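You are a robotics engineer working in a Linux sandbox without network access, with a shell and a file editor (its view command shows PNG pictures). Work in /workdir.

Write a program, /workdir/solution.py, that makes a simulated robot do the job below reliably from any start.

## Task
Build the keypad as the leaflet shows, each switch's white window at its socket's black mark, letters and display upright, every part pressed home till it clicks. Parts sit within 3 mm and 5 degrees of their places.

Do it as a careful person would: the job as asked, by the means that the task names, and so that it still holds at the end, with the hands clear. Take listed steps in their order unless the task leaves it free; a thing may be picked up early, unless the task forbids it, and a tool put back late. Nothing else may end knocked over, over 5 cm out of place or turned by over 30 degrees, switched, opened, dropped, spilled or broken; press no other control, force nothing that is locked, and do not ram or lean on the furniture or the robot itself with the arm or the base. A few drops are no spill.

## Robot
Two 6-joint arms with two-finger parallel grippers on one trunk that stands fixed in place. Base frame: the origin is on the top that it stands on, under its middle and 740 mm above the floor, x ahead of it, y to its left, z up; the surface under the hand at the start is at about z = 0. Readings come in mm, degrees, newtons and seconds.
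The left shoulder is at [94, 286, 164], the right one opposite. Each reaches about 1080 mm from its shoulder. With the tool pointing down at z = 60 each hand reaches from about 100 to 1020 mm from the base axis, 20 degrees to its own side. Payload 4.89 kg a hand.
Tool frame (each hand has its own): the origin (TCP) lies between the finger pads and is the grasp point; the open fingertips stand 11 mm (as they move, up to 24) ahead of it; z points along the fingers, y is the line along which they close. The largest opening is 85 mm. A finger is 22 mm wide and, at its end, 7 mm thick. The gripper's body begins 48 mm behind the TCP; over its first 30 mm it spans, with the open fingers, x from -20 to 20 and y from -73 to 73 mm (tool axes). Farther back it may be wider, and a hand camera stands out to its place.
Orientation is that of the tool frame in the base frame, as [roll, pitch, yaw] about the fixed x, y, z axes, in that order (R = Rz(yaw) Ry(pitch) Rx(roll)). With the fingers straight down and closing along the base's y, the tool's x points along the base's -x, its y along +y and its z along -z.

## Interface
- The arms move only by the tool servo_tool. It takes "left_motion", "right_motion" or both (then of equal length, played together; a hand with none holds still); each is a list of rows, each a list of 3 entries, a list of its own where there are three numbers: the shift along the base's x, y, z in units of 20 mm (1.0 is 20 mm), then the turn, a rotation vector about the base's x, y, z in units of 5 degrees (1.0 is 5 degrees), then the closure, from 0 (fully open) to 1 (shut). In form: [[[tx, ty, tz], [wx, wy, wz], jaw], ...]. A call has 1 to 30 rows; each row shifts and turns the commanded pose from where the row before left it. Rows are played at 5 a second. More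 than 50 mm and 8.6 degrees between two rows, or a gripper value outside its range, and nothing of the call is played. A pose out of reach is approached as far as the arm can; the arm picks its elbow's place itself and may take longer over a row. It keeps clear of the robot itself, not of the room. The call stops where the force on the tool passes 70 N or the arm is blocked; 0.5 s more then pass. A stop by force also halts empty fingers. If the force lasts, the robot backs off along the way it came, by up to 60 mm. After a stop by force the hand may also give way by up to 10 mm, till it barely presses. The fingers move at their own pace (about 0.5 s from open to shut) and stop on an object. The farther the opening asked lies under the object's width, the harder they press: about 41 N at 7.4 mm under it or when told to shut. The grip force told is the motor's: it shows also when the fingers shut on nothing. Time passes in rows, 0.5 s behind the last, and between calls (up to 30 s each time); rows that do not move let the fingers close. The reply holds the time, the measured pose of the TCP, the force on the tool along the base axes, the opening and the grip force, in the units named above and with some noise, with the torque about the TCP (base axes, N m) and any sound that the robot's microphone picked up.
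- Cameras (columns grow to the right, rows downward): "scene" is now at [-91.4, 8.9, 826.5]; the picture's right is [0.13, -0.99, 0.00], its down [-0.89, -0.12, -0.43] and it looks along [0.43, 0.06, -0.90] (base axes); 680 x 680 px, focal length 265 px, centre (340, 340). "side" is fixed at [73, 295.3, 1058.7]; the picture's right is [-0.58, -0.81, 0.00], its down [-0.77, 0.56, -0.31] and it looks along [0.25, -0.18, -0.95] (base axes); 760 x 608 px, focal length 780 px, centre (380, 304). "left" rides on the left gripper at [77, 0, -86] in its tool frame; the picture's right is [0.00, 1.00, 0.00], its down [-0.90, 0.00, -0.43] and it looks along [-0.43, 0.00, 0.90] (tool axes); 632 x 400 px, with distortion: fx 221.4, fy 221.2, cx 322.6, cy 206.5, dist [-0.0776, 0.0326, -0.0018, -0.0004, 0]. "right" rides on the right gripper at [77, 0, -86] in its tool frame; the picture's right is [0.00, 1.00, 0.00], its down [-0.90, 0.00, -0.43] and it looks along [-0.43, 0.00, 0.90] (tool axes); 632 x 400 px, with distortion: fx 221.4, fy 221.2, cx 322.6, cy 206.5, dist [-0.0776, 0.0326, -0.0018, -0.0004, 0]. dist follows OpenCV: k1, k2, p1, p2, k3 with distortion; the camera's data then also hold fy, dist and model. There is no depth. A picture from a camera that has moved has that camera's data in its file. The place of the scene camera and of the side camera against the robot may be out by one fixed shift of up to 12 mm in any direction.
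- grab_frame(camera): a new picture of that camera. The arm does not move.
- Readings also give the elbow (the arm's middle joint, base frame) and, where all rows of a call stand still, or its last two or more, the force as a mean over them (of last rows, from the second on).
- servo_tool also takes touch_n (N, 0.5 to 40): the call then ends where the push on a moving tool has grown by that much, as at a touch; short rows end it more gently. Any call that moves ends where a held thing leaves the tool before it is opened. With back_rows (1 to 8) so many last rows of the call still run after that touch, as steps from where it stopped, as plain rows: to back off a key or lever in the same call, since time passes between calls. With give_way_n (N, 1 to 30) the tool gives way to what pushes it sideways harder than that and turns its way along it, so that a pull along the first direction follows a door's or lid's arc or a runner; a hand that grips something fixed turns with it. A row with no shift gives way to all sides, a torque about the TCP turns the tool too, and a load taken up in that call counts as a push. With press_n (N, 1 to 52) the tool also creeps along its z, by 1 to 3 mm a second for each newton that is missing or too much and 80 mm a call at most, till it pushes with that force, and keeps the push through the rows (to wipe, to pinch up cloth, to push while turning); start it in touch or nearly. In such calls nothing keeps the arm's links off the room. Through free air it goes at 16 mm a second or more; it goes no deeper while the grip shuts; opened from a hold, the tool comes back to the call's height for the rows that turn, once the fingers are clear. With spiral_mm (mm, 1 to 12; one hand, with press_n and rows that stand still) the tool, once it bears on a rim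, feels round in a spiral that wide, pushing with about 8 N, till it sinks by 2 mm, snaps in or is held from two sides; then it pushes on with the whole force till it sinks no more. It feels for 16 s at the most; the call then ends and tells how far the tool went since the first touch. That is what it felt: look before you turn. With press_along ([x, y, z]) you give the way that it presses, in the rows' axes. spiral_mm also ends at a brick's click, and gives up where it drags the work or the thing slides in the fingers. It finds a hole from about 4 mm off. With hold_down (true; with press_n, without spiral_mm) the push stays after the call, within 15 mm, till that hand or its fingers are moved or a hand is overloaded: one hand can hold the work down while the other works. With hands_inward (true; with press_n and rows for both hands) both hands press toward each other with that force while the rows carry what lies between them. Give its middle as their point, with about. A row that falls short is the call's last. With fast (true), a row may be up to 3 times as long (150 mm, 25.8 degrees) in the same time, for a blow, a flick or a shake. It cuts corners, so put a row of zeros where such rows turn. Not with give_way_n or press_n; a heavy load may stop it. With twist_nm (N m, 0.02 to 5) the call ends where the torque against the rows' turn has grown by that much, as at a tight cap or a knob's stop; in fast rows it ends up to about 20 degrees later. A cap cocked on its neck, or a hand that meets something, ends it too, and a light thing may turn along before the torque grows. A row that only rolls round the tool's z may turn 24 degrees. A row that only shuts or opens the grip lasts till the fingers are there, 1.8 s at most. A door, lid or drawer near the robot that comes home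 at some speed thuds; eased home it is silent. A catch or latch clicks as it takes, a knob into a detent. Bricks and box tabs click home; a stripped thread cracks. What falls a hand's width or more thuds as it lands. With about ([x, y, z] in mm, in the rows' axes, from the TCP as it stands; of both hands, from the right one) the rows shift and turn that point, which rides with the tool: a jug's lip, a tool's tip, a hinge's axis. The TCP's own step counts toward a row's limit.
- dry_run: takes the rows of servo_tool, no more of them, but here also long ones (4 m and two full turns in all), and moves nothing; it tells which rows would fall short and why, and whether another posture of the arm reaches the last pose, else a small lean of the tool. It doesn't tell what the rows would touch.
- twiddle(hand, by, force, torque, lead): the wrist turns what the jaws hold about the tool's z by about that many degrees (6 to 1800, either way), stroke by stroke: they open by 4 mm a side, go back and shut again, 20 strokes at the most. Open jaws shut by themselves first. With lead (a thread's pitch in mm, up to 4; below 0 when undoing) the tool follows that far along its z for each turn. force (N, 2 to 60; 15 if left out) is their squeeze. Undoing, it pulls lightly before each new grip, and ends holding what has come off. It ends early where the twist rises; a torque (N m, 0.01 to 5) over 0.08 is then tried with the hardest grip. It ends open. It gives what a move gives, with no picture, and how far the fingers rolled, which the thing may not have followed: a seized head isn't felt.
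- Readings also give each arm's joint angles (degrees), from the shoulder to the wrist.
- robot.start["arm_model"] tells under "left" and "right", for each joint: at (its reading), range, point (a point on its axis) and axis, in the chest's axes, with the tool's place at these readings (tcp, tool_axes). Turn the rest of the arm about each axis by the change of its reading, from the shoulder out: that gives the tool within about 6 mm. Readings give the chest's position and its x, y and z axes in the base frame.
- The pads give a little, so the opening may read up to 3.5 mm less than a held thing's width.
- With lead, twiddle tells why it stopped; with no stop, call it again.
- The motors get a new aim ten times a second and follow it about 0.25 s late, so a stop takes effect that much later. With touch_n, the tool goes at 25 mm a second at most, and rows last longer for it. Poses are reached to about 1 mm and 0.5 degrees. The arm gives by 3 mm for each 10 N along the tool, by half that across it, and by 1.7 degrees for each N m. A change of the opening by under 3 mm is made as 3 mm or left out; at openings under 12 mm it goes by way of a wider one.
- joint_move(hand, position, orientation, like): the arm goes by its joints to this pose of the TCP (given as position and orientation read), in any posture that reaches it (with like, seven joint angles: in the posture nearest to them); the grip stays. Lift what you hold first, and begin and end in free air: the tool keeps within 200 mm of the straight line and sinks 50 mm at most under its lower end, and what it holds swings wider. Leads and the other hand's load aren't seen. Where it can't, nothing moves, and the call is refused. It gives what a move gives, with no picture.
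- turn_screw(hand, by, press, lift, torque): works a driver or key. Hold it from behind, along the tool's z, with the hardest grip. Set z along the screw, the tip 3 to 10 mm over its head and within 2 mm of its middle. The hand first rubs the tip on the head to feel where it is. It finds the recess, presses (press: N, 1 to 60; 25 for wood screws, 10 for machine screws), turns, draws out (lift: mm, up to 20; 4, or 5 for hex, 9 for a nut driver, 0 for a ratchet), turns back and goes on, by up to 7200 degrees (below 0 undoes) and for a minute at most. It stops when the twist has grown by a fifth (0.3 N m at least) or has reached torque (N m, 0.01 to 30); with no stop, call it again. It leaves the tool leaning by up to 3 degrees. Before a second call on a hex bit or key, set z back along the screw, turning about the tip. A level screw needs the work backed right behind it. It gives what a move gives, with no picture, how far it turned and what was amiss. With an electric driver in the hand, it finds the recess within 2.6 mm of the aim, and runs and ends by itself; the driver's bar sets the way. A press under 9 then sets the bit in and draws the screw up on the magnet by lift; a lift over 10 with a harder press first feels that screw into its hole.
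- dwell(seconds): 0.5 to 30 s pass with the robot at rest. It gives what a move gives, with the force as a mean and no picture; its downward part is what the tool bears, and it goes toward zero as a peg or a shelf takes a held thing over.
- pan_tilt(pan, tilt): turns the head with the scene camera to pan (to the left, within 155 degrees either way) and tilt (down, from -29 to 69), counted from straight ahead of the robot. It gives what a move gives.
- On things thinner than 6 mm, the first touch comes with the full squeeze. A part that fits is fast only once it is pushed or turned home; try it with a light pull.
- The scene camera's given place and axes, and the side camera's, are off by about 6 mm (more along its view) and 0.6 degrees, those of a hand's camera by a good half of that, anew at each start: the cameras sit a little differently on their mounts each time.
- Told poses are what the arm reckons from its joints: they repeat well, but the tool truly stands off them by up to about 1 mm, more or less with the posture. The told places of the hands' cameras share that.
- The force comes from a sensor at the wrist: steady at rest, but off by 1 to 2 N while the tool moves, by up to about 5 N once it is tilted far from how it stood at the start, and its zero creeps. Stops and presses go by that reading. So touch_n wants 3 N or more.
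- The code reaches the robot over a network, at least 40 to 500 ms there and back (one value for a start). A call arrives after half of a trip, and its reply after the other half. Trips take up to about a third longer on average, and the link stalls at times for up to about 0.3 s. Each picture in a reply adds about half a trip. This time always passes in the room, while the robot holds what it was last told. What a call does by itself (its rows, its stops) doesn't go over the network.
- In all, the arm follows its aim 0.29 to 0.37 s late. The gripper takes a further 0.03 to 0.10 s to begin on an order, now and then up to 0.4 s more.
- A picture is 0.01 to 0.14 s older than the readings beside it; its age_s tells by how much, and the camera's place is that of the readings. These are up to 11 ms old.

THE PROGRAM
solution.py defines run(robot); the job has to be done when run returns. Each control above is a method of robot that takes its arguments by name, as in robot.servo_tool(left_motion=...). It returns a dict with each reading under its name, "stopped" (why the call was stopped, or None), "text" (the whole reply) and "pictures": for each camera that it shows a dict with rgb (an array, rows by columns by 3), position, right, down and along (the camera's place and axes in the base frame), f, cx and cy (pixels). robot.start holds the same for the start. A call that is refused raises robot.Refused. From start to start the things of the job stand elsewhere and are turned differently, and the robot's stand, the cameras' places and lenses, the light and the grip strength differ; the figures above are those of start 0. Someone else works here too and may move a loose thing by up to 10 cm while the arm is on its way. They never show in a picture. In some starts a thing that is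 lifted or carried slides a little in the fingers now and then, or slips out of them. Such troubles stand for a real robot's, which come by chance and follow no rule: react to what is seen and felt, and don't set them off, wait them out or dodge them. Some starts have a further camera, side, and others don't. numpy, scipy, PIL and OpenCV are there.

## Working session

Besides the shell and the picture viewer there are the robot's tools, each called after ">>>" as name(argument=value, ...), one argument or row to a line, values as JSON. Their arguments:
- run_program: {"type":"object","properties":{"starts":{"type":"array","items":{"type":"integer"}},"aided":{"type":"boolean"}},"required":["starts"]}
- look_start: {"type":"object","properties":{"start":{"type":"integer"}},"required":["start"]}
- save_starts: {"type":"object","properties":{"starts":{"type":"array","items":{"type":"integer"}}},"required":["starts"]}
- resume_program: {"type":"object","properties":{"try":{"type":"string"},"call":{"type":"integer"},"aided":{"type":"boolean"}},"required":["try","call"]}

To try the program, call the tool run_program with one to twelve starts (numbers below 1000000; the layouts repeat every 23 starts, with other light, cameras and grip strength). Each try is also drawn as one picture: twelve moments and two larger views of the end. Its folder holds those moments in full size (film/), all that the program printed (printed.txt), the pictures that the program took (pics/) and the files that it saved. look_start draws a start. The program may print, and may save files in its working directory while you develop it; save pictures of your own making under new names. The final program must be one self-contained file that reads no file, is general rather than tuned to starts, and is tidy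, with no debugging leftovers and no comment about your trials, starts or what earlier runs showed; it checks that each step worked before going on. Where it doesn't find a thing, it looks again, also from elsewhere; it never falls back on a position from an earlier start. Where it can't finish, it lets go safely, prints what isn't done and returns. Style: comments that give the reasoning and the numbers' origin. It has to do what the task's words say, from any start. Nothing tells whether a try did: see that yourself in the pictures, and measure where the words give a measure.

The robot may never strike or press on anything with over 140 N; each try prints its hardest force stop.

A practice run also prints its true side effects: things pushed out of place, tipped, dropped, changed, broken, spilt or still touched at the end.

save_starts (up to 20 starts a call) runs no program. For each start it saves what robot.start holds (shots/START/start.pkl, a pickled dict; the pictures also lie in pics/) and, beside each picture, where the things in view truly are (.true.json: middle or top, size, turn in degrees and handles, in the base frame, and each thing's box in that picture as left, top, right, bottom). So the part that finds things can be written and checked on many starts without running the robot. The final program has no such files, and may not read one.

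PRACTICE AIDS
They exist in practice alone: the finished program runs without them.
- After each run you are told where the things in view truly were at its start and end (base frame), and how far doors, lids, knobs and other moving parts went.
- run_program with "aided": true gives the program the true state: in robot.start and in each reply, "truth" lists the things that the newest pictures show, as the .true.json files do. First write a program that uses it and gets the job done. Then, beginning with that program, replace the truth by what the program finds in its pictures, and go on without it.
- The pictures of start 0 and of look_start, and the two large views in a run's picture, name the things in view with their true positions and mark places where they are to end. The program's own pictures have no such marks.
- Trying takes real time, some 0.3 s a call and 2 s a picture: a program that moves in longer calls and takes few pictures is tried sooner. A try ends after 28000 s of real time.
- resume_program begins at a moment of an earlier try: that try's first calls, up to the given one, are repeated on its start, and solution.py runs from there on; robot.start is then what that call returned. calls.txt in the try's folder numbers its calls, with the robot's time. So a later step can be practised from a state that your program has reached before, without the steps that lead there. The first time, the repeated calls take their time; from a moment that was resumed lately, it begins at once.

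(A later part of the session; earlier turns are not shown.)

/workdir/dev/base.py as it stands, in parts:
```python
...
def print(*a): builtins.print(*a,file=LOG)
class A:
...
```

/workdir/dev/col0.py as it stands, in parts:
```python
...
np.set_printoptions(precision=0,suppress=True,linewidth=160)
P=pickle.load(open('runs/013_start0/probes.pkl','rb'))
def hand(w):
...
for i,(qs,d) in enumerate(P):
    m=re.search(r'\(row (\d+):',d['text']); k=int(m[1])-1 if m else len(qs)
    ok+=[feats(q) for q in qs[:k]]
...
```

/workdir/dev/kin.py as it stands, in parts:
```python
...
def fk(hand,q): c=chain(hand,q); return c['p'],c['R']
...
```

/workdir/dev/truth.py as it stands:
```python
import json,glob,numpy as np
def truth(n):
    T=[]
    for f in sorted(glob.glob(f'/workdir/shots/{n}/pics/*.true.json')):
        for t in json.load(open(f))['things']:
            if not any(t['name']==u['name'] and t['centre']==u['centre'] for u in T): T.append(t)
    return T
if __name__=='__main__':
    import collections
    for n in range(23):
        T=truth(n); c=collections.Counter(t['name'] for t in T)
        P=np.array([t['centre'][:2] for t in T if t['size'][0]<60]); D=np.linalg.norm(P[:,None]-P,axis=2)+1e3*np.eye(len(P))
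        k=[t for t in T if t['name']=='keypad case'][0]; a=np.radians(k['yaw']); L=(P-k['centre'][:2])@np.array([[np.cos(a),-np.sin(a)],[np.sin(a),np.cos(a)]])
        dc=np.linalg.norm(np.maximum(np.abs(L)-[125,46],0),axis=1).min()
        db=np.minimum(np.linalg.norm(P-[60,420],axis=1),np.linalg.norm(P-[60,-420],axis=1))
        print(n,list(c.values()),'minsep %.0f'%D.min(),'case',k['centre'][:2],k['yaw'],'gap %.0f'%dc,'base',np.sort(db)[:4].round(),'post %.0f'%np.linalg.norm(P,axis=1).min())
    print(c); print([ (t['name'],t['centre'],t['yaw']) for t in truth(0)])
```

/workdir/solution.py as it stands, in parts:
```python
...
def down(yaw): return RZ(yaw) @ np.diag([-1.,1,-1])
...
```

View /workdir/tmp/a.png

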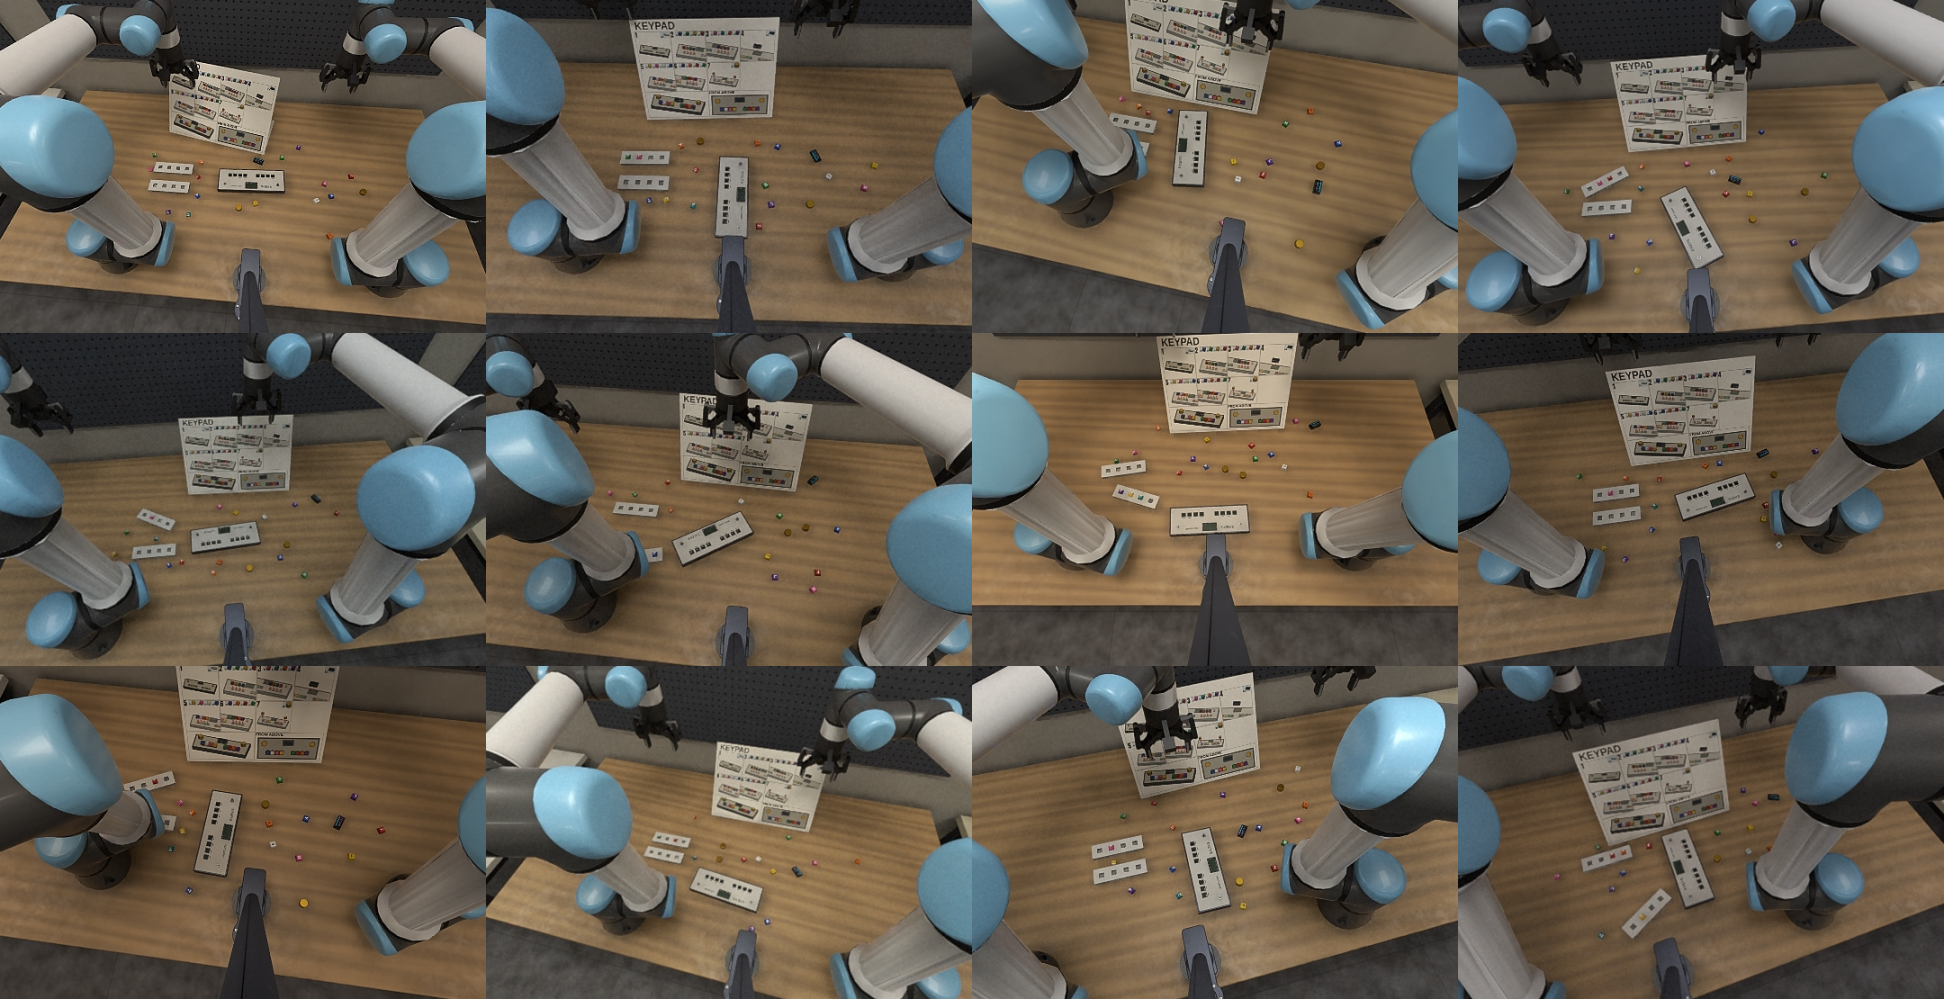

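```bash
cd /workdir && df -h . | tail -1 && cat > src/10_geometry.py <<'E'
import itertools

import cv2
import numpy as np
from numpy.linalg import inv, norm
from scipy.ndimage import gaussian_filter1d, map_coordinates
from scipy.optimize import least_squares
from scipy.spatial.transform import Rotation

HANDS = ("left", "right")
OTHER = {"left": "right", "right": "left"}
UP = np.array([0.0, 0.0, 1.0])


class Setback(Exception):
    """A step did not work; the text says what was found."""


# ---------------------------------------------------------------------- geometry
# Lengths are in mm, angles in degrees, and poses are 4 x 4 matrices.

def pose(at=(0, 0, 0), turn=(0, 0, 0)):
    """The pose at a point, turned by a rotation vector."""
    T = np.eye(4)
    T[:3, :3] = cv2.Rodrigues(np.radians(np.array(turn, float)))[0]
    T[:3, 3] = at
    return T


def level(x, y, z, yaw):
    return pose((x, y, z), (0, 0, yaw))


def apply(T, points):
    return np.asarray(points, float) @ T[:3, :3].T + T[:3, 3]


def moved(T, shift=(0, 0, 0), turn=(0, 0, 0)):
    """T shifted along, and turned in place about, the base's axes."""
    out = pose(turn=turn) @ T
    out[:3, 3] = T[:3, 3] + shift
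    return out


def change(start, end):
    """The shift and the turn that moved() needs to get from one pose to another."""
    turn = Rotation.from_matrix(end[:3, :3] @ start[:3, :3].T).as_rotvec(degrees=True)
    return end[:3, 3] - start[:3, 3], turn


def yaw_of(T):
    return np.degrees(np.arctan2(T[1, 0], T[0, 0]))


def tilt_of(T):
    return np.degrees(np.arccos(np.clip(T[2, 2], -1, 1)))


def wrapped(angle):
    return (angle + 180) % 360 - 180


class Box:
    """A box grown by a radius, which also serves as a rod or a ball.

    The arm is to stay gap away from it.
    """

    def __init__(self, frame, half, radius=0.0, gap=3.0):
        self.frame, self.half = frame, np.array(half, float)
        self.radius, self.gap = radius, gap

    @classmethod
    def rod(cls, start, end, radius, gap=3.0):
        along = np.subtract(end, start)
        axis = np.cross(UP, along)
        angle = np.degrees(np.arctan2(norm(axis), along[2]))
        frame = pose(np.add(start, end) / 2, axis / (norm(axis) + 1e-9) * angle)
        return cls(frame, (0, 0, norm(along) / 2), radius, gap)

    def local(self, points):
        return (points - self.frame[:3, 3]) @ self.frame[:3, :3]

    def distance(self, points):
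        """From its surface to each point; negative inside."""
        beyond = np.abs(self.local(points)) - self.half
        return norm(np.maximum(beyond, 0), axis=-1) + np.minimum(beyond.max(-1), 0) - self.radius

    def hides(self, eye, points):
        """Whether it lies between the eye and each point."""
        start = self.local(eye)
        way = self.local(points) - start + 1e-9
        reach = self.half + self.radius
        low, high = (-reach - start) / way, (reach - start) / way
        enter, leave = np.minimum(low, high).max(-1), np.maximum(low, high).min(-1)
        crossed = (enter < leave) & (leave > 0) & (enter < 1)
        if self.radius and crossed.any():      # its corners are round: try along the crossing
            steps = np.linspace(np.maximum(enter[crossed], 0), np.minimum(leave[crossed], 1), 9)
            passed = eye + steps[..., None] * (points[crossed] - eye)
            crossed[crossed] = self.distance(passed).min(0) < 0
        return crossed
E
cat > src/20_arm.py <<'E'


# ------------------------------------------------------------------------ an arm
# Sizes and joint ranges are the right arm's in robot.start["arm_model"]; the left one is its
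# mirror image. A posture is six numbers: the base joint's angle, the wrist's distance ahead of
# the base axis, the TCP's height, the wrist's pitch and the last two joint angles. A straight
# line between two postures swings round the base at an even height and never winds a joint up.

MIRROR = {"right": np.array([1.0, 1, 1]), "left": np.array([1.0, -1, 1])}
SHOULDER = np.array([60.0, -420, 164])
UPPER_ARM, FOREARM, WRIST_ASIDE, WRIST_AHEAD, WRIST_TO_TCP = 425.0, 392.0, 134.0, 100.0, 242.0
JOINT_LOW = np.array([-170, -95, 2, -66, -170, -175]) + 2
JOINT_HIGH = np.array([170, 112, 164, 273, 170, 175]) - 2
POSTURE_MM = np.array([8, 1, 1, 4, 4, 2])      # rough travel of the hand for a unit of each number

WIDEST = 85.0
FINGER_HALF = 11.0                              # half a finger's width
FINGERS_DOWN = pose(turn=(0, 180, 0))
LENS = np.array([77.0, 0, -86])                 # the hand camera, in the tool frame


def fingertip(opening):
    """How far the tips stand ahead of the TCP, as felt on the bench at several openings."""
    return np.interp(opening, [0, 16, 30, 45, 60, 85], [23.9, 24.3, 23.6, 21.8, 18.9, 10.9])


def posture_of(hand, tool):
    """The posture that puts the TCP at a pose. Skeleton tells whether the arm can take it."""
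    m = MIRROR[hand]
    x_axis, z_axis = tool[:3, 0] * m, tool[:3, 2] * m
    wrist = tool[:3, 3] * m - WRIST_TO_TCP * z_axis - SHOULDER
    ahead = np.sqrt(max(wrist[0] ** 2 + wrist[1] ** 2 - WRIST_ASIDE ** 2, 0))
    swing = np.arctan2(wrist[1], wrist[0]) - np.arctan2(WRIST_ASIDE, ahead)
    out = np.array([np.cos(swing), np.sin(swing), 0])
    pitch = np.arctan2(-z_axis @ out, -z_axis[2])
    link = np.cos(pitch) * out - np.sin(pitch) * UP
    bend = np.arccos(np.clip(z_axis @ np.cross(UP, out), -1, 1))
    roll = np.arctan2(-x_axis @ np.cross(z_axis, link), -x_axis @ link)
    return np.array([np.degrees(swing), ahead, tool[2, 3], *np.degrees([pitch, bend, roll])])


class Skeleton:
    """Where an arm's links are in each of a list of postures."""

    def __init__(self, hand, postures):
        postures = np.atleast_2d(postures)
        swing, _, _, pitch, bend, roll = np.radians(postures).T[..., None]
        out = np.cos(swing) * [1, 0, 0] + np.sin(swing) * [0, 1, 0]
        aside = np.cross(UP, out)
        link = np.cos(pitch) * out - np.sin(pitch) * UP
        z_axis = np.cross(aside, link) * np.sin(bend) + aside * np.cos(bend)
        x_axis = -link * np.cos(roll) - np.cross(z_axis, link) * np.sin(roll)
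        rise = postures[:, 2:3] - WRIST_TO_TCP * z_axis[:, 2:] - SHOULDER[2]
        wrist = SHOULDER + postures[:, 1:2] * out + WRIST_ASIDE * aside + rise * UP
        span_out = postures[:, 1:2] - WRIST_AHEAD * np.cos(pitch)
        span_up = rise + WRIST_AHEAD * np.sin(pitch)
        elbow_cos = (span_out ** 2 + span_up ** 2 - UPPER_ARM ** 2 - FOREARM ** 2) / (2 * UPPER_ARM * FOREARM)
        fold = np.arccos(np.clip(elbow_cos, -1, 1))
        lean = np.arctan2(span_out, span_up) - np.arctan2(FOREARM * np.sin(fold), UPPER_ARM + FOREARM * elbow_cos)
        joints = np.degrees(np.hstack([swing, lean, fold, lean + fold - pitch, bend, roll]))
        # An arm that is almost straight, or a wrist near its singular line, moves badly.
        self.possible = (np.all((joints > JOINT_LOW) & (joints < JOINT_HIGH), axis=1) & (joints[:, 2] > 14)
                         & (np.abs(joints[:, 4] - 90) < 65) & (postures[:, 1] > 40))

        m = MIRROR[hand]
        self.tools = np.tile(np.eye(4), (len(postures), 1, 1))
        self.tools[:, :3] = np.stack([x_axis * m, np.cross(z_axis * m, x_axis * m), z_axis * m,
                                      (wrist + WRIST_TO_TCP * z_axis) * m], axis=-1)
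        # Links as rods (start, end, radius), with radii measured in pictures of the arm.
        shoulder = SHOULDER + 0 * out
        elbow = shoulder + UPPER_ARM * (np.sin(lean) * out + np.cos(lean) * UP)
        knee = wrist - WRIST_AHEAD * link
        forearm_end = knee - 127 * aside
        self.trunk, self.outer = ([(a * m, b * m, r) for a, b, r in rods] for rods in (
            [(shoulder - 164 * UP, shoulder - 134 * UP, 72), (shoulder - 134 * UP, shoulder + 15 * UP, 62),
             (shoulder, shoulder + 155 * aside, 62), (shoulder + 138 * aside, elbow + 138 * aside, 58)],
            [(elbow + 138 * aside, elbow, 62), (elbow, forearm_end, 48), (forearm_end, knee + 20 * aside, 42),
             (knee - 20 * link, wrist, 42)]))

    def in_base(self, points):
        """Points of the tool frame, for every posture."""
        return np.einsum("nij,kj->nki", self.tools[:, :3, :3], points) + self.tools[:, None, :3, 3]


def hand_rods(opening):
    """The gripper as rods in the tool frame, as the other hand's camera shows it."""
    tip, half = fingertip(opening), opening / 2
    rods = [((0, 0, -125), (0, 0, -280), 42), ((0, -12, -75), (0, 12, -75), 28),        # body, palm
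            ((82, 0, -100), (40, 0, -118), 18), ((-47, 0, -92), (-47, 0, -108), 18)]    # camera, plug
    for side in (-1, 1):
        knuckle, joint = (0, side * (43 + opening / 7), -74), (0, side * (half + 16), tip - 52)
        rods += [(joint, knuckle, 20), ((-7, side * (half + 6), tip - 22), (7, side * (half + 6), tip - 22), 7)]
        rods += [((x, side * (half + 3.5), tip - 3), (x, side * (half + 3.5), tip - 36), 3.6) for x in (-8, 0, 8)]
    return [(np.array(a, float), np.array(b, float), r) for a, b, r in rods]


def balls_along(start, end, radius):
    """Centres of balls that fill a rod, or the same rod in several postures."""
    count = int(np.max(norm(end - start, axis=-1)) / max(0.9 * radius, 8)) + 2
    return np.linspace(start, end, count, axis=-2)


def arm_boxes(hand, posture, opening, gap=45.0):
    """An arm at rest, as an obstacle. The robot itself keeps some 35 mm between its arms."""
    bones = Skeleton(hand, posture)
    links = [Box.rod(a[0], b[0], r, gap) for a, b, r in bones.trunk + bones.outer]
    return links + [Box.rod(*apply(bones.tools[0], [a, b]), r, gap) for a, b, r in hand_rods(opening)]


# The head's mast: foot, bracket and the leaning pole, as the hand cameras show them.
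MAST = [Box(pose((0, 0, 20)), (0, 0, 20), 49, gap=14), Box(pose((-24, 0, 96)), (96, 25, 9), gap=10),
        Box.rod((-8, 0, 105), (-160, 0, 770), 22, gap=35)]
SELF_GAP = 30.0          # what dry_run wants between a hand and its own base, shoulder or upper arm


def clearance(hand, postures, opening, boxes, floor, load=None):
    """For each posture, how much room the arm has beyond what it must keep; negative if too little.

    The hand is to stay over the height floor. load is a held thing's middle (tool frame) and radius.
    """
    bones = Skeleton(hand, postures)
    rods = hand_rods(opening) + ([(load[0], load[0], load[1])] if load else [])
    groups = [(bones.in_base(balls_along(a, b, r)), r) for a, b, r in rods]
    groups += [(balls_along(a, b, r), r) for a, b, r in bones.outer[::-1]]
    centres = np.concatenate([g for g, _ in groups], axis=1)
    radii = np.concatenate([np.full(g.shape[1], r) for g, r in groups])
    room = (centres[..., 2] - radii).min(1) - floor
    for box in boxes:
        room = np.minimum(room, (box.distance(centres) - radii).min(1) - box.gap)
    free = sum(g.shape[1] for g, _ in groups[:len(rods) + 1])     # the hand and the wrist's last link
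    for start, end, radius in bones.trunk:
        along, offsets = (end - start)[:, None], centres[:, :free] - start[:, None]
        share = np.clip((offsets * along).sum(-1) / (along ** 2).sum(-1), 0, 1)
        apart = norm(offsets - share[..., None] * along, axis=-1) - radii[:free] - radius
        room = np.minimum(room, apart.min(1) - SELF_GAP)
    return np.where(bones.possible, room, -1000.0)
E
cat > dev/lib.py <<'E'
"""exec the src modules into one namespace (dev lines kept)"""
import glob,sys,types
S=types.ModuleType('S'); sys.modules['S']=S
for f in sorted(glob.glob('/workdir/src/*.py')): exec(compile(open(f).read(),f,'exec'),S.__dict__)
globals().update({k:v for k,v in S.__dict__.items() if not k.startswith('__')})
np.set_printoptions(precision=2,suppress=True,linewidth=170)
E
cat > dev/col1.py <<'E'
from lib import *
import kin,pickle,re,time
P=pickle.load(open('runs/013_start0/probes.pkl','rb'))
def T(q,h='right'):
    p,R=kin.fk(h,q); A=np.eye(4); A[:3,:3]=R; A[:3,3]=p; return A
q=P[6][0][-1]
for h in HANDS: print(np.abs(Skeleton(h,posture_of(h,T(q,h))).tools[0]-T(q,h)).max())
ok=[[],[]];bad=[[],[]]; t=time.time()
for i,(qs,d) in enumerate(P):
    m=re.search(r'\(row (\d+):',d['text']); k=int(m[1])-1 if m else len(qs)
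    C=np.array([posture_of('right',T(q)) for q in qs]); c=np.array([clearance('right',C,30,[],-500),clearance('right',C,30,MAST,-500)])
    j=int(i>=300)
    if k: ok[j].append(c[j,:k].min())
    if m:
        bad[j].append(c[1,k])
        if c[1,k]>3: print(i,C[k].round(),c[:,k].round(),T(qs[k])[:3,3].round(),d['text'][d['text'].find('(row'):][:80])
print(time.time()-t)
for j in (0,1): print('ok',np.percentile(ok[j],[0,5,10,25,50]),'bad',np.percentile(bad[j],[10,50,75,90,95,100]))
E
python3 dev/col1.py
```

```text
/dev/vda        252G  1.8G   80G   3% /
1.1368683772161603e-13
1.1368683772161603e-13
4.063880443572998
ok [-26.9  -11.89  -9.87  -4.63   3.45] bad [-22.81 -13.97  -9.08  -5.6   -4.42  -0.06]
ok [-58.73 -46.81 -41.18 -34.63 -25.1 ] bad [-61.7  -36.06 -23.97 -18.71 -14.85  -9.27]
```

```bash
cd /workdir && sed -i 's/^SELF_GAP = 30.0 /SELF_GAP = 23.0 /; s/Box.rod((-8, 0, 105), (-160, 0, 770), 22, gap=35)/Box.rod((-8, 0, 105), (-160, 0, 770), 22, gap=25)/' src/20_arm.py && cat > dev/reach0.py <<'E'
from lib import *
from truth import truth
PARK=np.array([-145,380,330,0,90,0.])
OB={h:MAST+arm_boxes(OTHER[h],PARK,85) for h in HANDS}
for n in range(23):
    for t in truth(n):
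        if t['size'][0]>60: continue
        x,y,z=t['centre']
        if min(np.hypot(x-60,abs(y)-420)-260,np.hypot(x,y)-200)>0: continue
        res={}
        for h in HANDS:
            G=[(s,l) for l in sorted(range(-60,61,10),key=abs) for s in (0,180,90,270)]
            C=np.array([posture_of(h,level(x,y,z+2,t['yaw']+s)@pose(turn=(0,l,0))@FINGERS_DOWN@pose((0,0,-21))) for s,l in G])
            c=clearance(h,C,28,OB[h],-20); k=np.flatnonzero(c>0)
            res[h]=(G[k[0]],len(k)) if len(k) else round(c.max())
        if not any(isinstance(r,tuple) and r[0] in((0,0),(180,0)) for r in res.values()): print(n,t['name'],t['centre'],t['yaw'],res)
E
python3 dev/reach0.py
```

```text
0 key switch [247.0, 447.0, 9.0] -139.0 {'left': ((0, -10), 17), 'right': ((270, -20), 9)}
1 key switch [178.0, 390.0, 9.0] 155.0 {'left': ((0, -30), 7), 'right': -5}
2 key switch [163.0, 355.0, 9.0] -137.0 {'left': ((270, -30), 7), 'right': -6}
3 key switch [171.0, 387.0, 9.0] -156.0 {'left': ((0, -40), 10), 'right': -20}
3 tall keycap [248.0, -391.0, 6.0] 160.0 {'left': ((0, -10), 14), 'right': ((0, -10), 15)}
4 key switch [248.0, 388.0, 15.0] -90.0 {'left': ((270, -10), 17), 'right': ((180, -10), 21)}
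4 key switch [289.0, 478.0, 9.0] 142.0 {'left': ((0, -10), 18), 'right': ((0, -10), 10)}
4 key switch [201.0, 328.0, 9.0] 63.0 {'left': ((90, -20), 14), 'right': ((90, -10), 14)}
4 key switch [184.0, 365.0, 9.0] -173.0 {'left': ((0, -30), 12), 'right': ((0, -20), 9)}
4 tall keycap [79.0, 28.0, 6.0] 132.0 {'left': ((270, 20), 8), 'right': ((270, 20), 8)}
7 key switch [164.0, 305.0, 9.0] -10.0 {'left': ((180, -30), 12), 'right': ((180, -10), 17)}
7 key switch [108.0, 289.0, 9.0] 103.0 {'left': ((0, -20), 9), 'right': ((0, -20), 5)}
8 key switch [224.0, 375.0, 9.0] 178.0 {'left': ((0, -20), 16), 'right': ((0, -10), 23)}
9 key switch [275.0, 454.0, 9.0] 91.0 {'left': ((90, -10), 24), 'right': ((0, -10), 12)}
9 key switch [154.0, 336.0, 8.0] 163.0 {'left': ((0, -30), 11), 'right': -4}
11 tall keycap [150.0, -364.0, 6.0] 42.0 {'left': -20, 'right': ((180, -50), 3)}
12 key switch [101.0, 264.0, 9.0] -156.0 {'left': ((270, -20), 13), 'right': ((270, -10), 15)}
12 tall keycap [33.0, -269.0, 6.0] -150.0 {'left': ((90, -10), 8), 'right': ((90, -20), 7)}
12 tall keycap [76.0, -274.0, 6.0] 101.0 {'left': ((180, -20), 4), 'right': ((180, -20), 7)}
12 tall keycap [184.0, -492.0, 6.0] 48.0 {'left': -5, 'right': ((90, -20), 11)}
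13 key switch [261.0, 500.0, 9.0] 124.0 {'left': ((90, -10), 21), 'right': ((0, -30), 7)}
16 key switch [291.0, 504.0, 9.0] 140.0 {'left': ((0, -10), 18), 'right': ((0, -30), 8)}
17 key switch [35.0, 96.0, 9.0] -178.0 {'left': ((90, 0), 8), 'right': ((90, -20), 10)}
17 tall keycap [126.0, -293.0, 6.0] 123.0 {'left': ((90, -20), 8), 'right': ((90, -30), 10)}
18 key switch [125.0, 297.0, 9.0] -10.0 {'left': ((90, -30), 10), 'right': ((90, -20), 10)}
18 key switch [259.0, 502.0, 9.0] 164.0 {'left': ((0, -10), 20), 'right': ((270, -50), 1)}
20 key switch [182.0, 338.0, 9.0] -51.0 {'left': ((180, -20), 11), 'right': ((180, -20), 9)}
20 tall keycap [116.0, -272.0, 6.0] 154.0 {'left': ((90, -10), 11), 'right': ((90, -20), 9)}
21 tall keycap [229.0, -595.0, 6.0] 151.0 {'left': -1, 'right': ((0, -10), 22)}
```

```bash
cd /workdir && cat > src/30_view.py <<'E'


# ---------------------------------------------------------------------- pictures

class View:
    """A picture, its camera's pose, and the parts of the robot that were in the way."""

    def __init__(self, picture, mount=np.eye(4), blockers=(), hand=None, tool=None):
        self.rgb = np.ascontiguousarray(np.asarray(picture["rgb"])[..., :3], np.uint8)
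        axes = np.array([picture["right"], picture["down"], picture["along"]], float).T
        self.told = pose(picture["position"], Rotation.from_matrix(axes).as_rotvec(degrees=True))
        self.frame = self.told @ mount
        self.focal = np.array([picture["f"], picture.get("fy", picture["f"])], float)
        self.centre = np.array([picture["cx"], picture["cy"]], float)
        self.bending = np.array(picture.get("dist", [0] * 5), float)
        self.blockers, self.hand, self.tool = list(blockers), hand, tool

    @property
    def eye(self):
        return self.frame[:3, 3]

    def pale(self):
        """Green and blue together: white things stand out from wood in these."""
        return self.rgb[..., 1:].mean(2, dtype=np.float32)

    def project(self, points, frame=None):
        frame = self.frame if frame is None else frame
        seen = (points - frame[:3, 3]) @ frame[:3, :3]
        depth = np.maximum(seen[..., 2], 1e-3)
        x, y = np.clip(seen[..., 0] / depth, -5, 5), np.clip(seen[..., 1] / depth, -5, 5)
        k1, k2, p1, p2, k3 = self.bending
        r2 = x * x + y * y
        grown = 1 + r2 * (k1 + r2 * (k2 + r2 * k3))
        return self.centre + self.focal * np.stack([x * grown + 2 * p1 * x * y + p2 * (r2 + 2 * x * x),
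                                                    y * grown + 2 * p2 * x * y + p1 * (r2 + 2 * y * y)], -1)

    def rays(self, pixels):
        straight = cv2.undistortPointsIter(
            ((np.reshape(pixels, (-1, 1, 2)) - self.centre) / self.focal), np.eye(3), self.bending,
            None, None, (cv2.TERM_CRITERIA_COUNT, 20, 0)).reshape(-1, 2)
        rays = np.c_[straight, np.ones(len(straight))] @ self.frame[:3, :3].T
        return rays / norm(rays, axis=1, keepdims=True)

    def on_plane(self, pixels, z):
        """Where the pixels' rays come down to a height; far away if they never do."""
        rays = self.rays(pixels)
        return self.eye + rays * ((z - self.eye[2]) / np.minimum(rays[:, 2:], -1e-3))

    def sees(self, points, boxes=(), border=4):
        points = np.atleast_2d(points)
        pixels = self.project(points)
        seen = np.all((pixels > border) & (pixels < np.array(self.rgb.shape[1::-1]) - 1 - border), -1)
        for box in [*self.blockers, *boxes]:
            seen[seen] = ~box.hides(self.eye, points[seen])
        return seen

    def sample(self, image, points):
        """The image's values at a grid of points in space."""
        return cv2.remap(image, self.project(points).astype(np.float32), None, cv2.INTER_LINEAR)


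def grid(xs, ys, z):
    return np.stack([*np.meshgrid(xs, ys), np.full((len(ys), len(xs)), float(z))], -1)


def rectangle_edges(middle, half, spacing, bright_inside):
    """Spots on a level rectangle's sides, each with a step along the side and one to its brighter face."""
    edges = []
    for axis, side in itertools.product((0, 1), (-1, 1)):
        out, along = side * np.eye(3)[axis], np.eye(3)[1 - axis]
        count = max(1, int(2 * half[1 - axis] / spacing))
        for share in (np.arange(count) + 1) / (count + 1) * 2 - 1:
            spot = np.array(middle) + out * half[axis] + along * share * half[1 - axis]
            edges.append([spot, spot + 0.1 * along, spot + (-0.1 if bright_inside else 0.1) * out])
    return np.array(edges)


def find_edges(view, edges, reach, boxes):
    """For edges expected in a picture: which were found, at what pixels, and the way across them."""
    spot, along, bright = np.moveaxis(view.project(edges), 1, 0)
    across = (along - spot)[:, ::-1] * [-1, 1]
    across *= (np.sign(((bright - spot) * across).sum(1)) / (norm(across, axis=1) + 1e-9))[:, None]
    offsets = np.arange(-reach, reach + 0.01, 0.25)
    lines = spot[:, None] + offsets[:, None] * across[:, None]
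    levels = map_coordinates(view.pale(), [lines[..., 1], lines[..., 0]], order=3, mode="nearest")
    slopes = 4 * gaussian_filter1d(levels, 2, axis=1, order=1)
    peak, rows = slopes[:, 1:-1].argmax(1) + 1, np.arange(len(edges))
    before, top, after = (slopes[rows, peak + k] for k in (-1, 0, 1))
    offset = offsets[peak] + 0.125 * (before - after) / np.minimum(before - 2 * top + after, -1e-6)
    expected = view.sees(edges[:, 0], boxes)
    found = expected & (top > 0.08 * levels.max(1) + 2) & (np.abs(offset) < reach - 0.3)
    return expected, found, spot + offset[:, None] * across, across


def fit_edges(views, edges, guess, reaches, slack, boxes=(), remount=False):
    """The level pose that lays a thing's edges on those in the pictures, and the share that agree.

    slack is how far x, y, z and yaw may be from the guess. With remount, the error of the camera's
    mount is found too, and each picture may be off by the arm's own error of about 0.4 mm.
    """
    slack = np.r_[slack, [3, 3, 3, 0.5, 0.5, 0.5] + [0.4] * 3 * len(views) if remount else []]

    def unpack(x):
        mount = pose(x[4:7], x[7:10]) if remount else None
        frames = [moved(view.told @ mount, x[10 + 3 * k:13 + 3 * k]) if remount else view.frame
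                  for k, view in enumerate(views)]
        return moved(guess, x[:3], (0, 0, x[3])), mount, frames

    def misses(x):
        thing, _, frames = unpack(x)
        spots = apply(thing, edges[:, 0])
        return np.concatenate([((view.project(spots[found], frame) - pixels[found]) * across[found]).sum(1)
                               for view, frame, (_, found, pixels, across) in zip(views, frames, marks)])

    x = np.zeros(len(slack))
    for reach in reaches:
        thing, _, frames = unpack(x)
        for view, frame in zip(views, frames):
            view.frame = frame
        marks = [find_edges(view, apply(thing, edges), reach, boxes) for view in views]
        x = least_squares(lambda x: np.r_[misses(x), 0.3 * x / slack], x, loss="soft_l1", f_scale=0.3).x
    expected = sum(mark[0].sum() for mark in marks)
    thing, mount, _ = unpack(x)
    return thing, (np.abs(misses(x)) < reaches[-1] / 2).sum() / max(expected, 30), mount
E
cat > src/40_bench.py <<'E'


# ------------------------------------------------- the bench, the leaflet and the case
# The case's frame lies on its plate, x along the row of keys and y toward the display, which is
# also the side of the sockets' black marks. All sizes were measured in hand-camera pictures.

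PLATE_Z = 21.9
SOCKETS = [(side * 24 + 19.05 * k, -19.0) for side, first in ((-1, -3), (1, 0)) for k in range(first, first + 4)]
DISPLAY_AT, SHAFTS = (0.0, 24.0), [(-99.0, 20.0), (99.0, 20.0)]
PLATE_EDGES = rectangle_edges((0, 0, 0), (121, 42), 6, True)
SOCKET_EDGES = [rectangle_edges((x, y, 0), (7.1, 7.1), 3.5, False) for x, y in SOCKETS]

# The leaflet's frame lies in the middle of its foot, x toward the wall. Its sheet leans back.
SHEET_WIDTH, SHEET_HEIGHT, STAND_DEPTH = 410.0, 305.0, 195.0
SHEET = pose(turn=(0, -60, 0)) @ pose((SHEET_HEIGHT / 2, 0, 0))
SHEET_EDGES = apply(SHEET, rectangle_edges((0, 0, 0), (SHEET_HEIGHT / 2, SHEET_WIDTH / 2), 14, True))


def tint(rgb):
    """Colour without brightness: the logarithms of red and of blue over green."""
    levels = np.log(np.asarray(rgb, np.float32) + 6)
    return levels[..., [0, 2]] - levels[..., 1:2]


def find_bench(view):
    """The bench top's least and greatest x and y: as far as its colour goes on."""
    xs, ys = np.arange(-400, 1100, 5.0), np.arange(-1100, 1100, 5.0)
    colours = tint(view.sample(cv2.blur(view.rgb, (3, 3)), grid(xs, ys, 0)))
    inner_x, inner_y = (xs > 100) & (xs < 400), np.abs(ys) < 550
    wood = norm(colours - np.median(colours[inner_y][:, inner_x], axis=(0, 1)), axis=-1) < 0.15
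    xs, ys = xs[wood[inner_y].mean(0) > 0.25], ys[wood[:, inner_x].mean(1) > 0.25]
    return np.array([[xs[0], ys[0]], [xs[-1], ys[-1]]])


def find_leaflet(view):
    """The pose at which most of the sheet's outline has paper inside it and something darker outside."""
    brightness = np.log(cv2.GaussianBlur(view.pale(), (0, 0), 1) + 6)
    spots, steps = SHEET_EDGES[::2, 0], 70 * (SHEET_EDGES[::2, 2] - SHEET_EDGES[::2, 0])
    places = grid(np.arange(250, 800, 8.0), np.arange(-450, 450, 8.0), 0).reshape(-1, 1, 3)
    best = (-np.inf, None)
    for yaw in range(-45, 46, 3):
        inside, outside = (view.sample(brightness, places + apply(level(0, 0, 0, yaw), spots + side * steps))
                           for side in (1, -1))
        scores = np.clip(inside - outside, -0.3, 0.3).mean(1)
        if scores.max() > best[0]:
            best = (scores.max(), level(*places[scores.argmax(), 0], yaw))
    if best[0] < 0.12:
        raise Setback("the leaflet is not in view")
    return fit_edges([view], SHEET_EDGES, best[1], (4, 2.5), (30, 30, 0.01, 5))[0]


def match_case(view, middle, reach, yaws, cell, boxes=()):
    """The case's pose within reach of middle, from its pattern seen from above, and the match (0 to 1)."""
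    spots = grid(np.arange(-136, 137, cell), np.arange(-56, 57, cell), 0)[..., :2]
    pattern = np.full(spots.shape[:2], 0.55, np.float32)
    patches = [((0, 0), (125, 46), 0.2), ((0, 0), (121, 42), 1), (DISPLAY_AT, (23, 13), 0.15)]
    for at, half, shade in patches + [(socket, (7.1, 7.1), 0.15) for socket in SOCKETS]:
        pattern[np.all(np.abs(spots - at) <= half, -1)] = shade
    count = int((reach + 140) / cell)
    steps = cell * np.arange(-count, count + 1)
    plane = grid(middle[0] + steps, middle[1] + steps, PLATE_Z)
    top = view.sample(view.pale(), plane)
    seen = view.sees(plane.reshape(-1, 3), boxes).reshape(top.shape)
    if not seen.any():
        return None, 0.0
    usual = float(np.median(top[seen]))
    top[~seen] = usual
    top += np.random.default_rng(0).normal(0, 0.03 * usual, top.shape).astype(np.float32)   # blank areas match nothing
    top, pattern = (cv2.GaussianBlur(image, (0, 0), 1) for image in (top, pattern))
    best = (None, 0.0)
    for yaw in yaws:
        turned = cv2.warpAffine(top, cv2.getRotationMatrix2D((count, count), float(yaw), 1), top.shape,
                                borderValue=usual)
        _, score, _, corner = cv2.minMaxLoc(cv2.matchTemplate(turned, pattern, cv2.TM_CCOEFF_NORMED))
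        if score > best[1]:
            x, y = steps[list(corner)] - spots[0, 0]
            best = (level(*middle[:2], PLATE_Z, yaw) @ pose((x, y, 0)), score)
    return best


class Room:
    """What is known to stand on the bench."""

    def __init__(self):
        self.bench = self.leaflet = self.case = None
        self.doubt = 30.0       # how far off the leaflet may be; the head's camera is that inexact
        self.trays, self.spots = [], []

    def tall_boxes(self):
        """Things that stand in the way of arms and of eyes."""
        if self.leaflet is None:
            return list(MAST)
        gap, half_width = 10 + self.doubt, SHEET_WIDTH / 2
        return MAST + [Box(self.leaflet @ SHEET @ pose((0, 0, -35)), (SHEET_HEIGHT / 2, half_width, 36), gap=gap),
                       Box(self.leaflet @ pose((STAND_DEPTH - 45, 0, 70)), (45, half_width, 70), gap=gap),
                       Box(pose((self.bench[1, 0] + 200, 0, 0)), (200, 2000, 2000), gap=15)]      # the wall

    def case_boxes(self):
        """The case, and the room that its keys and knobs take up."""
        if self.case is None:
            return []
        return [Box(self.case @ pose((0, 0, -PLATE_Z / 2)), (125, 46, PLATE_Z / 2)),
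                Box(self.case @ pose((0, 1.5, 10)), (110, 30, 10))]

    def boxes(self, but=None):
        return self.tall_boxes() + self.case_boxes() + self.trays + [
            spot.box() for spot in self.spots if spot is not but]

    def support(self, point):
        """The height of what a thing at this place lies on."""
        under = np.array([point[0], point[1], 5.0])
        return max([2 * box.half[2] for box in self.case_boxes()[:1] + self.trays if box.distance(under) < 0],
                   default=0.0)
E
cat > src/50_hands.py <<'E'


# ---------------------------------------------------------------------- the hands

PARKED = np.array([-145.0, 380, 330, 0, 90, 0])     # swung back, its shoulder clear of the work
TRAVEL_FLOOR = 28.0                                 # over any loose part, known or not
TRAVEL_SPARE = 12.0                                 # a moving arm strays from its line


class Hands:
    """Moves one arm at a time, the other being parked, and takes the pictures.

    Every move starts from the measured pose, so errors of the commanded one never add up.
    """

    def __init__(self, robot, room):
        self.robot, self.room, self.reply = robot, room, robot.start
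        self.asked = dict.fromkeys(HANDS, WIDEST)
        self.mount = dict.fromkeys(HANDS, np.eye(4))
        self.load = dict.fromkeys(HANDS)
        self.active = None
        self.random = np.random.default_rng(0)

    def tool(self, hand):
        turn = Rotation.from_euler("xyz", self.reply[hand + "_orientation"], degrees=True)
        return pose(self.reply[hand + "_position"], turn.as_rotvec(degrees=True))

    def posture(self, hand):
        return posture_of(hand, self.tool(hand))

    def width(self, hand):
        return min(self.reply[hand + "_grip_width"], WIDEST)

    def force(self, hand):
        return np.array(self.reply[hand + "_ft_force"], float)

    def rows(self, hand, path):
        steps = [change(a, b) for a, b in zip([self.tool(hand), *path], path)]
        return [[(shift / 20).tolist(), (turn / 5).tolist(), 1 - self.asked[hand] / WIDEST] for shift, turn in steps]

    def play(self, hand, path, still=1, **options):
        """Goes through the poses, a row each; False if it was stopped or fell short."""
        rows = self.rows(hand, [*path] + [path[-1]] * still)
        for first in range(0, len(rows), 30):
            self.reply = self.robot.servo_tool(**{hand + "_motion": rows[first:first + 30]}, **options)
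            if self.reply["stopped"] or "out of reach" in self.reply["text"]:
                say("    stop:", self.reply["stopped"], [l[:200] for l in self.reply["text"].split("\n") if "out of reach" in l])  # dev
                return False
        return True

    def slide(self, hand, goal, step=15.0, still=1, **options):
        """Goes to a pose in a straight line."""
        start = self.tool(hand)
        shift, turn = change(start, goal)
        count = int(max(norm(shift) / step, norm(turn) / 6)) + 1
        return self.play(hand, [moved(start, shift * k / count, turn * k / count) for k in range(1, count + 1)],
                         still, **options)

    def shift(self, hand, by, step=15.0, still=1, **options):
        return self.slide(hand, moved(self.tool(hand), by), step, still, **options)

    def grip(self, hand, opening):
        self.asked[hand] = float(opening)
        self.play(hand, [self.tool(hand)], still=2)

    def settle(self, hand, goal, within=0.25):
        """Goes to a near pose exactly. The joints ignore steps under 1 mm, so corrections go by way of a bob."""
        self.slide(hand, goal)
        for _ in range(3):
            shift, turn = change(self.tool(hand), goal)
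            if norm(shift[:2]) < within and abs(shift[2]) < 3 * within and norm(turn) < 0.4:
                break
            self.play(hand, [moved(goal, 3 * UP), moved(goal, 3 * UP), goal])

    # -- ways through free air

    def room_at(self, hand, postures, opening=None, floor=TRAVEL_FLOOR, boxes=None):
        """clearance() among the things in the room; the other arm counts as parked once work has begun."""
        other = OTHER[hand]
        standing = arm_boxes(other, PARKED if self.active else self.posture(other), WIDEST)
        boxes = self.room.boxes() if boxes is None else boxes
        opening = self.width(hand) if opening is None else opening
        return clearance(hand, postures, opening, boxes + standing, floor, self.load[hand])

    def route(self, hand, end, spare):
        """Postures from here to end with straight, clear ways between them, or None."""
        start = self.posture(hand)
        at_ends = self.room_at(hand, [start, end])

        def is_clear(a, b):
            way = np.linspace(a, b, int(norm((b - a) * POSTURE_MM) / 20) + 2)
            from_ends = norm((way[:, None] - [start, end]) * POSTURE_MM, axis=-1)
            needed = np.minimum(spare, (at_ends - 1.5 + 0.1 * from_ends).min(1))    # tight ends are eased away from
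            return all(np.all(self.room_at(hand, way[k::4]) >= needed[k::4]) for k in (2, 0, 1, 3) if k < len(way))

        def raised(posture, height):
            return np.r_[posture[:2], max(height, posture[2]), posture[3:]]

        def detours():
            yield []
            for height in (90, 130, 200, 290, 380):
                yield [raised(start, height), raised(end, height)]
            for spread in np.linspace(0.1, 1, 250):
                ahead, height = self.random.uniform((200, 70), (650, 380))
                ways = [p + spread * self.random.uniform(size=6) * ([p[0], ahead, height, 0, 90, p[5]] - p)
                        + spread * self.random.normal(size=6) * [12, 0, 0, 0, 0, 25] for p in (start, end)]
                yield ways[:1] + [np.r_[(start[0] + end[0]) / 2, ahead, height, 0, 90, (start[5] + end[5]) / 2]] * (
                    self.random.uniform() < 0.5) + ways[1:]

        if at_ends[1] < -1:
            return None
        for vias in detours():
            postures = [start, *vias, end]
            if all(is_clear(a, b) for a, b in zip(postures, postures[1:])):
                for k in range(len(vias), 0, -1):
                    if is_clear(postures[k - 1], postures[k + 1]):
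                        del postures[k]
                return postures
        return None

    def legs(self, hand, postures):
        """The poses of each straight way, a row apart: 45 mm and 8 degrees, less when low."""
        legs = []
        for a, b in zip(postures, postures[1:]):
            tools = Skeleton(hand, np.linspace(a, b, 9)).tools
            stride = 45 if min(a[2], b[2]) > 110 else 30
            rows = max(max(norm(shift) / stride, norm(turn) / 8) for shift, turn in map(change, tools, tools[1:]))
            legs.append(list(Skeleton(hand, np.linspace(a, b, int(8 * rows) + 2)[1:]).tools))
        return legs

    def plan(self, hand, goal, beyond=()):
        """Legs to goal that the robot agrees to, with the poses beyond it, or None."""
        for spare in (TRAVEL_SPARE, 2.5 * TRAVEL_SPARE):
            postures = self.route(hand, posture_of(hand, goal), spare)
            if postures is None:
                say("    no route", hand, self.posture(hand).round(), posture_of(hand, goal).round(), self.room_at(hand, [self.posture(hand), posture_of(hand, goal)]))  # dev
                return None
            legs = self.legs(hand, postures)
            skip = sum(map(len, legs)) // (28 - len(legs) - len(beyond)) + 1
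            path = [tool for leg in legs for tool in leg[::-skip][::-1]] + list(beyond)
            answer = self.robot.dry_run(**{hand + "_motion": self.rows(hand, path)})
            if "fall short" not in answer["text"]:
                return legs
            say("    dry run:", len(path), answer["text"][:200], posture_of(hand, goal).round())  # dev
        return None

    def follow(self, hand, legs):
        for leg in legs:
            if not self.play(hand, leg, still=int(leg is legs[-1])):
                raise Setback(f"the {hand} arm was stopped on its way")

    def go(self, hand, goal):
        legs = self.plan(hand, goal)
        if legs is None:
            raise Setback(f"the {hand} arm has no clear way")
        self.follow(hand, legs)

    def park(self, hand):
        if norm((self.posture(hand) - PARKED) * POSTURE_MM) > 50:
            self.go(hand, Skeleton(hand, PARKED).tools[0])

    def use(self, hand):
        if self.active:
            self.park(self.active if self.active != hand else OTHER[hand])
        self.active = hand

    # -- looking

    def picture(self, camera):
        picture = self.robot.grab_frame(camera=camera)["pictures"][camera]
        arms = [box for hand in HANDS for box in arm_boxes(hand, self.posture(hand), self.width(hand))]
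        if camera not in HANDS:
            return View(picture, blockers=arms)
        lens = apply(self.tool(camera), LENS)
        return View(picture, self.mount[camera], [box for box in arms if box.distance(lens) > 8], camera,
                    self.tool(camera))

    def viewpoints(self, hand, point, distance, lean, avoid, off_axis):
        """Free tool poses from which the hand's camera sees a point, the best first.

        lean is the wanted turn of the tool about its y; at 25 the camera looks straight down.
        The point lies off_axis degrees from the tool's z toward the fingers, which begin at 35.
        Directions of view near those in avoid are put last.
        """
        sight = apply(pose(turn=(0, -off_axis, 0)), UP)
        tools, costs = [], []
        for farther, leaning, yaw in itertools.product((1, 1.3, 1.7), (0, 20, -20, 40, 60), range(0, 360, 20)):
            tool = level(*point, yaw) @ pose(turn=(0, lean + leaning, 0)) @ FINGERS_DOWN
            tools.append(tool @ pose(-LENS - farther * distance * sight))
            way = tool[:3, :3] @ sight
            alike = max([way @ (point - eye) / norm(point - eye) for eye in avoid], default=-1)
            costs.append(1000 * (farther - 1) + 8 * abs(leaning) + 15 * max(0, 40 - np.degrees(np.arccos(min(alike, 1)))))
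        postures = np.array([posture_of(hand, tool) for tool in tools])
        room = self.room_at(hand, postures)
        costs += 0.2 * norm((postures - self.posture(hand)) * POSTURE_MM, axis=1) - 4 * np.minimum(room, 20)
        around = point + 12 * np.array([[1, 0, 0], [-1, 0, 0], [0, 1, 0], [0, -1, 0]])
        for k in np.argsort(costs):
            if room[k] > 2:
                boxes = self.room.tall_boxes() + arm_boxes(hand, postures[k], 0)[:4]
                if not any(box.hides(apply(tools[k], LENS), around).any() for box in boxes):
                    yield tools[k]

    def look(self, point, distance, lean=-15, avoid=(), off_axis=15, hands=None):
        """A picture of a point, taken by the first of the hands that gets a view of it, or None."""
        point = np.array(point, float)
        for hand in hands or self.nearest_first(point):
            for tool in itertools.islice(self.viewpoints(hand, point, distance, lean, avoid, off_axis), 4):
                self.use(hand)
                legs = self.plan(hand, tool)
                if legs:
                    self.follow(hand, legs)
                    return self.picture(hand)
        return None

    def nearest_first(self, point):
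        """The arm on the point's side comes first; near the middle, the one at work."""
        lead = {"left": 120, "right": -120, None: 0}[self.active]
        return HANDS if point[1] + lead > 0 else HANDS[::-1]
E
cat > src/05_dev.py <<'E'
import time as _time, pickle as _pickle  # dev
_LOG = open("log.txt", "w", buffering=1) if __name__ != "S" else None  # dev
def say(*a): print(*[round(float(x), 2) if isinstance(x, (float, np.floating)) else x for x in a], file=_LOG)  # dev
E
cat > dev/wrap.py <<'E'


# ---- dev wrapper: keeps every view for offline work
np.set_printoptions(precision=2, suppress=True, linewidth=200)
_VIEWS = []
_picture = Hands.picture
def _keep(self, camera):
    v = _picture(self, camera)
    d = dict(v.__dict__); d['blockers'] = [b.__dict__ for b in v.blockers]
    d['rgb'] = cv2.imencode('.png', v.rgb)[1]; d['truth'] = getattr(self.robot, '_truth', None); d['width'] = self.width(v.hand or 'left')
    v.index = len(_VIEWS); _VIEWS.append(d); say('  pic', v.index, camera, 't', self.reply['time_s'], 'real', round(_time.time() - _T0))
    return v
Hands.picture = _keep
class _Spy:
    def __init__(s, r): s._r = r; s.start = r.start; s.Refused = r.Refused; s._truth = None; s.calls = 0
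    def __getattr__(s, n):
        f = getattr(s._r, n)
        def g(**k):
            s.calls += 1; r = f(**k)
            if n == 'grab_frame': s._truth = r.get('truth')
            h = [l for l in r['text'].split('\n') if l.startswith(('heard', 'stops so far')) or 'left the' in l or 'slid' in l]
            if h: say('      !', s.calls, h)
            return r
        return g
_run = run; _T0 = _time.time(); _KEEP = {}
def run(robot):
    try: _run(_Spy(robot))
    finally:
        _pickle.dump(dict(views=_VIEWS, **_KEEP), open('views.pkl', 'wb')); say('real', _time.time() - _T0, 'cpu', _time.process_time())
E
cat > dev/t1.py <<'E'


class Job:
    def __init__(self, robot):
        self.room = Room(); self.hands = Hands(robot, self.room)

def run(robot):
    room = Room(); hands = Hands(robot, room)
    for hand in HANDS:
        hands.shift(hand, UP * max(0, 390 - hands.tool(hand)[2, 3]), step=35)
    room.bench = np.array([[-100, -900], [max(hands.tool(h)[0, 3] for h in HANDS) + 70, 900]])
    for hand in HANDS:
        goal = Skeleton(hand, np.r_[-50, 330, 390, 0, 90, 0]).tools[0]
        hands.go(hand, goal); hands.park(hand)
    robot.pan_tilt(pan=0, tilt=62)
    view = hands.picture('scene')
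    room.bench = find_bench(view); room.leaflet = find_leaflet(view)
    case, score = match_case(view, (300, 0), 400, range(0, 360, 5), 3, room.tall_boxes())
    say('bench', room.bench.ravel(), 'leaflet', room.leaflet[:3, 3], yaw_of(room.leaflet), 'case', case[:3, 3], yaw_of(case), score)
    room.case = case; survey = []
    for hand in HANDS:
        v = hands.look(room.case[:3, 3], 230, lean=10, hands=[hand])
        y = yaw_of(room.case) + np.arange(-9, 10, 1.5)
        case, score = match_case(v, room.case[:3, 3], 40, np.r_[y, y + 180], 1.5)
        E = np.concatenate([PLATE_EDGES, *SOCKET_EDGES])
        room.case, share, _ = fit_edges([v], E, case, (4, 2.5), (5, 5, 3, 3))
        say(hand, case[:3, 3], yaw_of(case), score, room.case[:3, 3], yaw_of(room.case), share)
        views = [v]
        for x, d, lean in ((-50, 150, -10), (50, 150, -10), (0, 140, 0), (-50, 130, 25), (50, 130, 0), (0, 160, -20)):
            views.append(hands.look(apply(room.case, (x, 0, 0)), d, lean=lean, avoid=[w.eye for w in views], off_axis=20, hands=[hand]))
        room.case[2, 3] = PLATE_Z
        room.case, share, hands.mount[hand] = fit_edges(views, E, room.case, (6, 4, 2.5, 2), (5, 5, .1, 3), room.tall_boxes(), remount=True)
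        say(hand, room.case[:3, 3], yaw_of(room.case), share, change(np.eye(4), hands.mount[hand]))
        s = -MIRROR[hand][1]
        for x, y in ((300, 60), (330, 250), (500, 300), (520, 500), (330, 480), (200, 600), (190, 330), (110, 160)):
            v = hands.look((x, s * y, 8), 290, lean=15, off_axis=20, hands=[hand]); survey.append(v.index if v else None)
    _KEEP.update(survey=survey, mount=hands.mount, case=room.case, leaflet=room.leaflet, bench=room.bench)
    say(survey)
E
cat src/*.py dev/t1.py dev/wrap.py > solution.py
```

```text
(no output)
```

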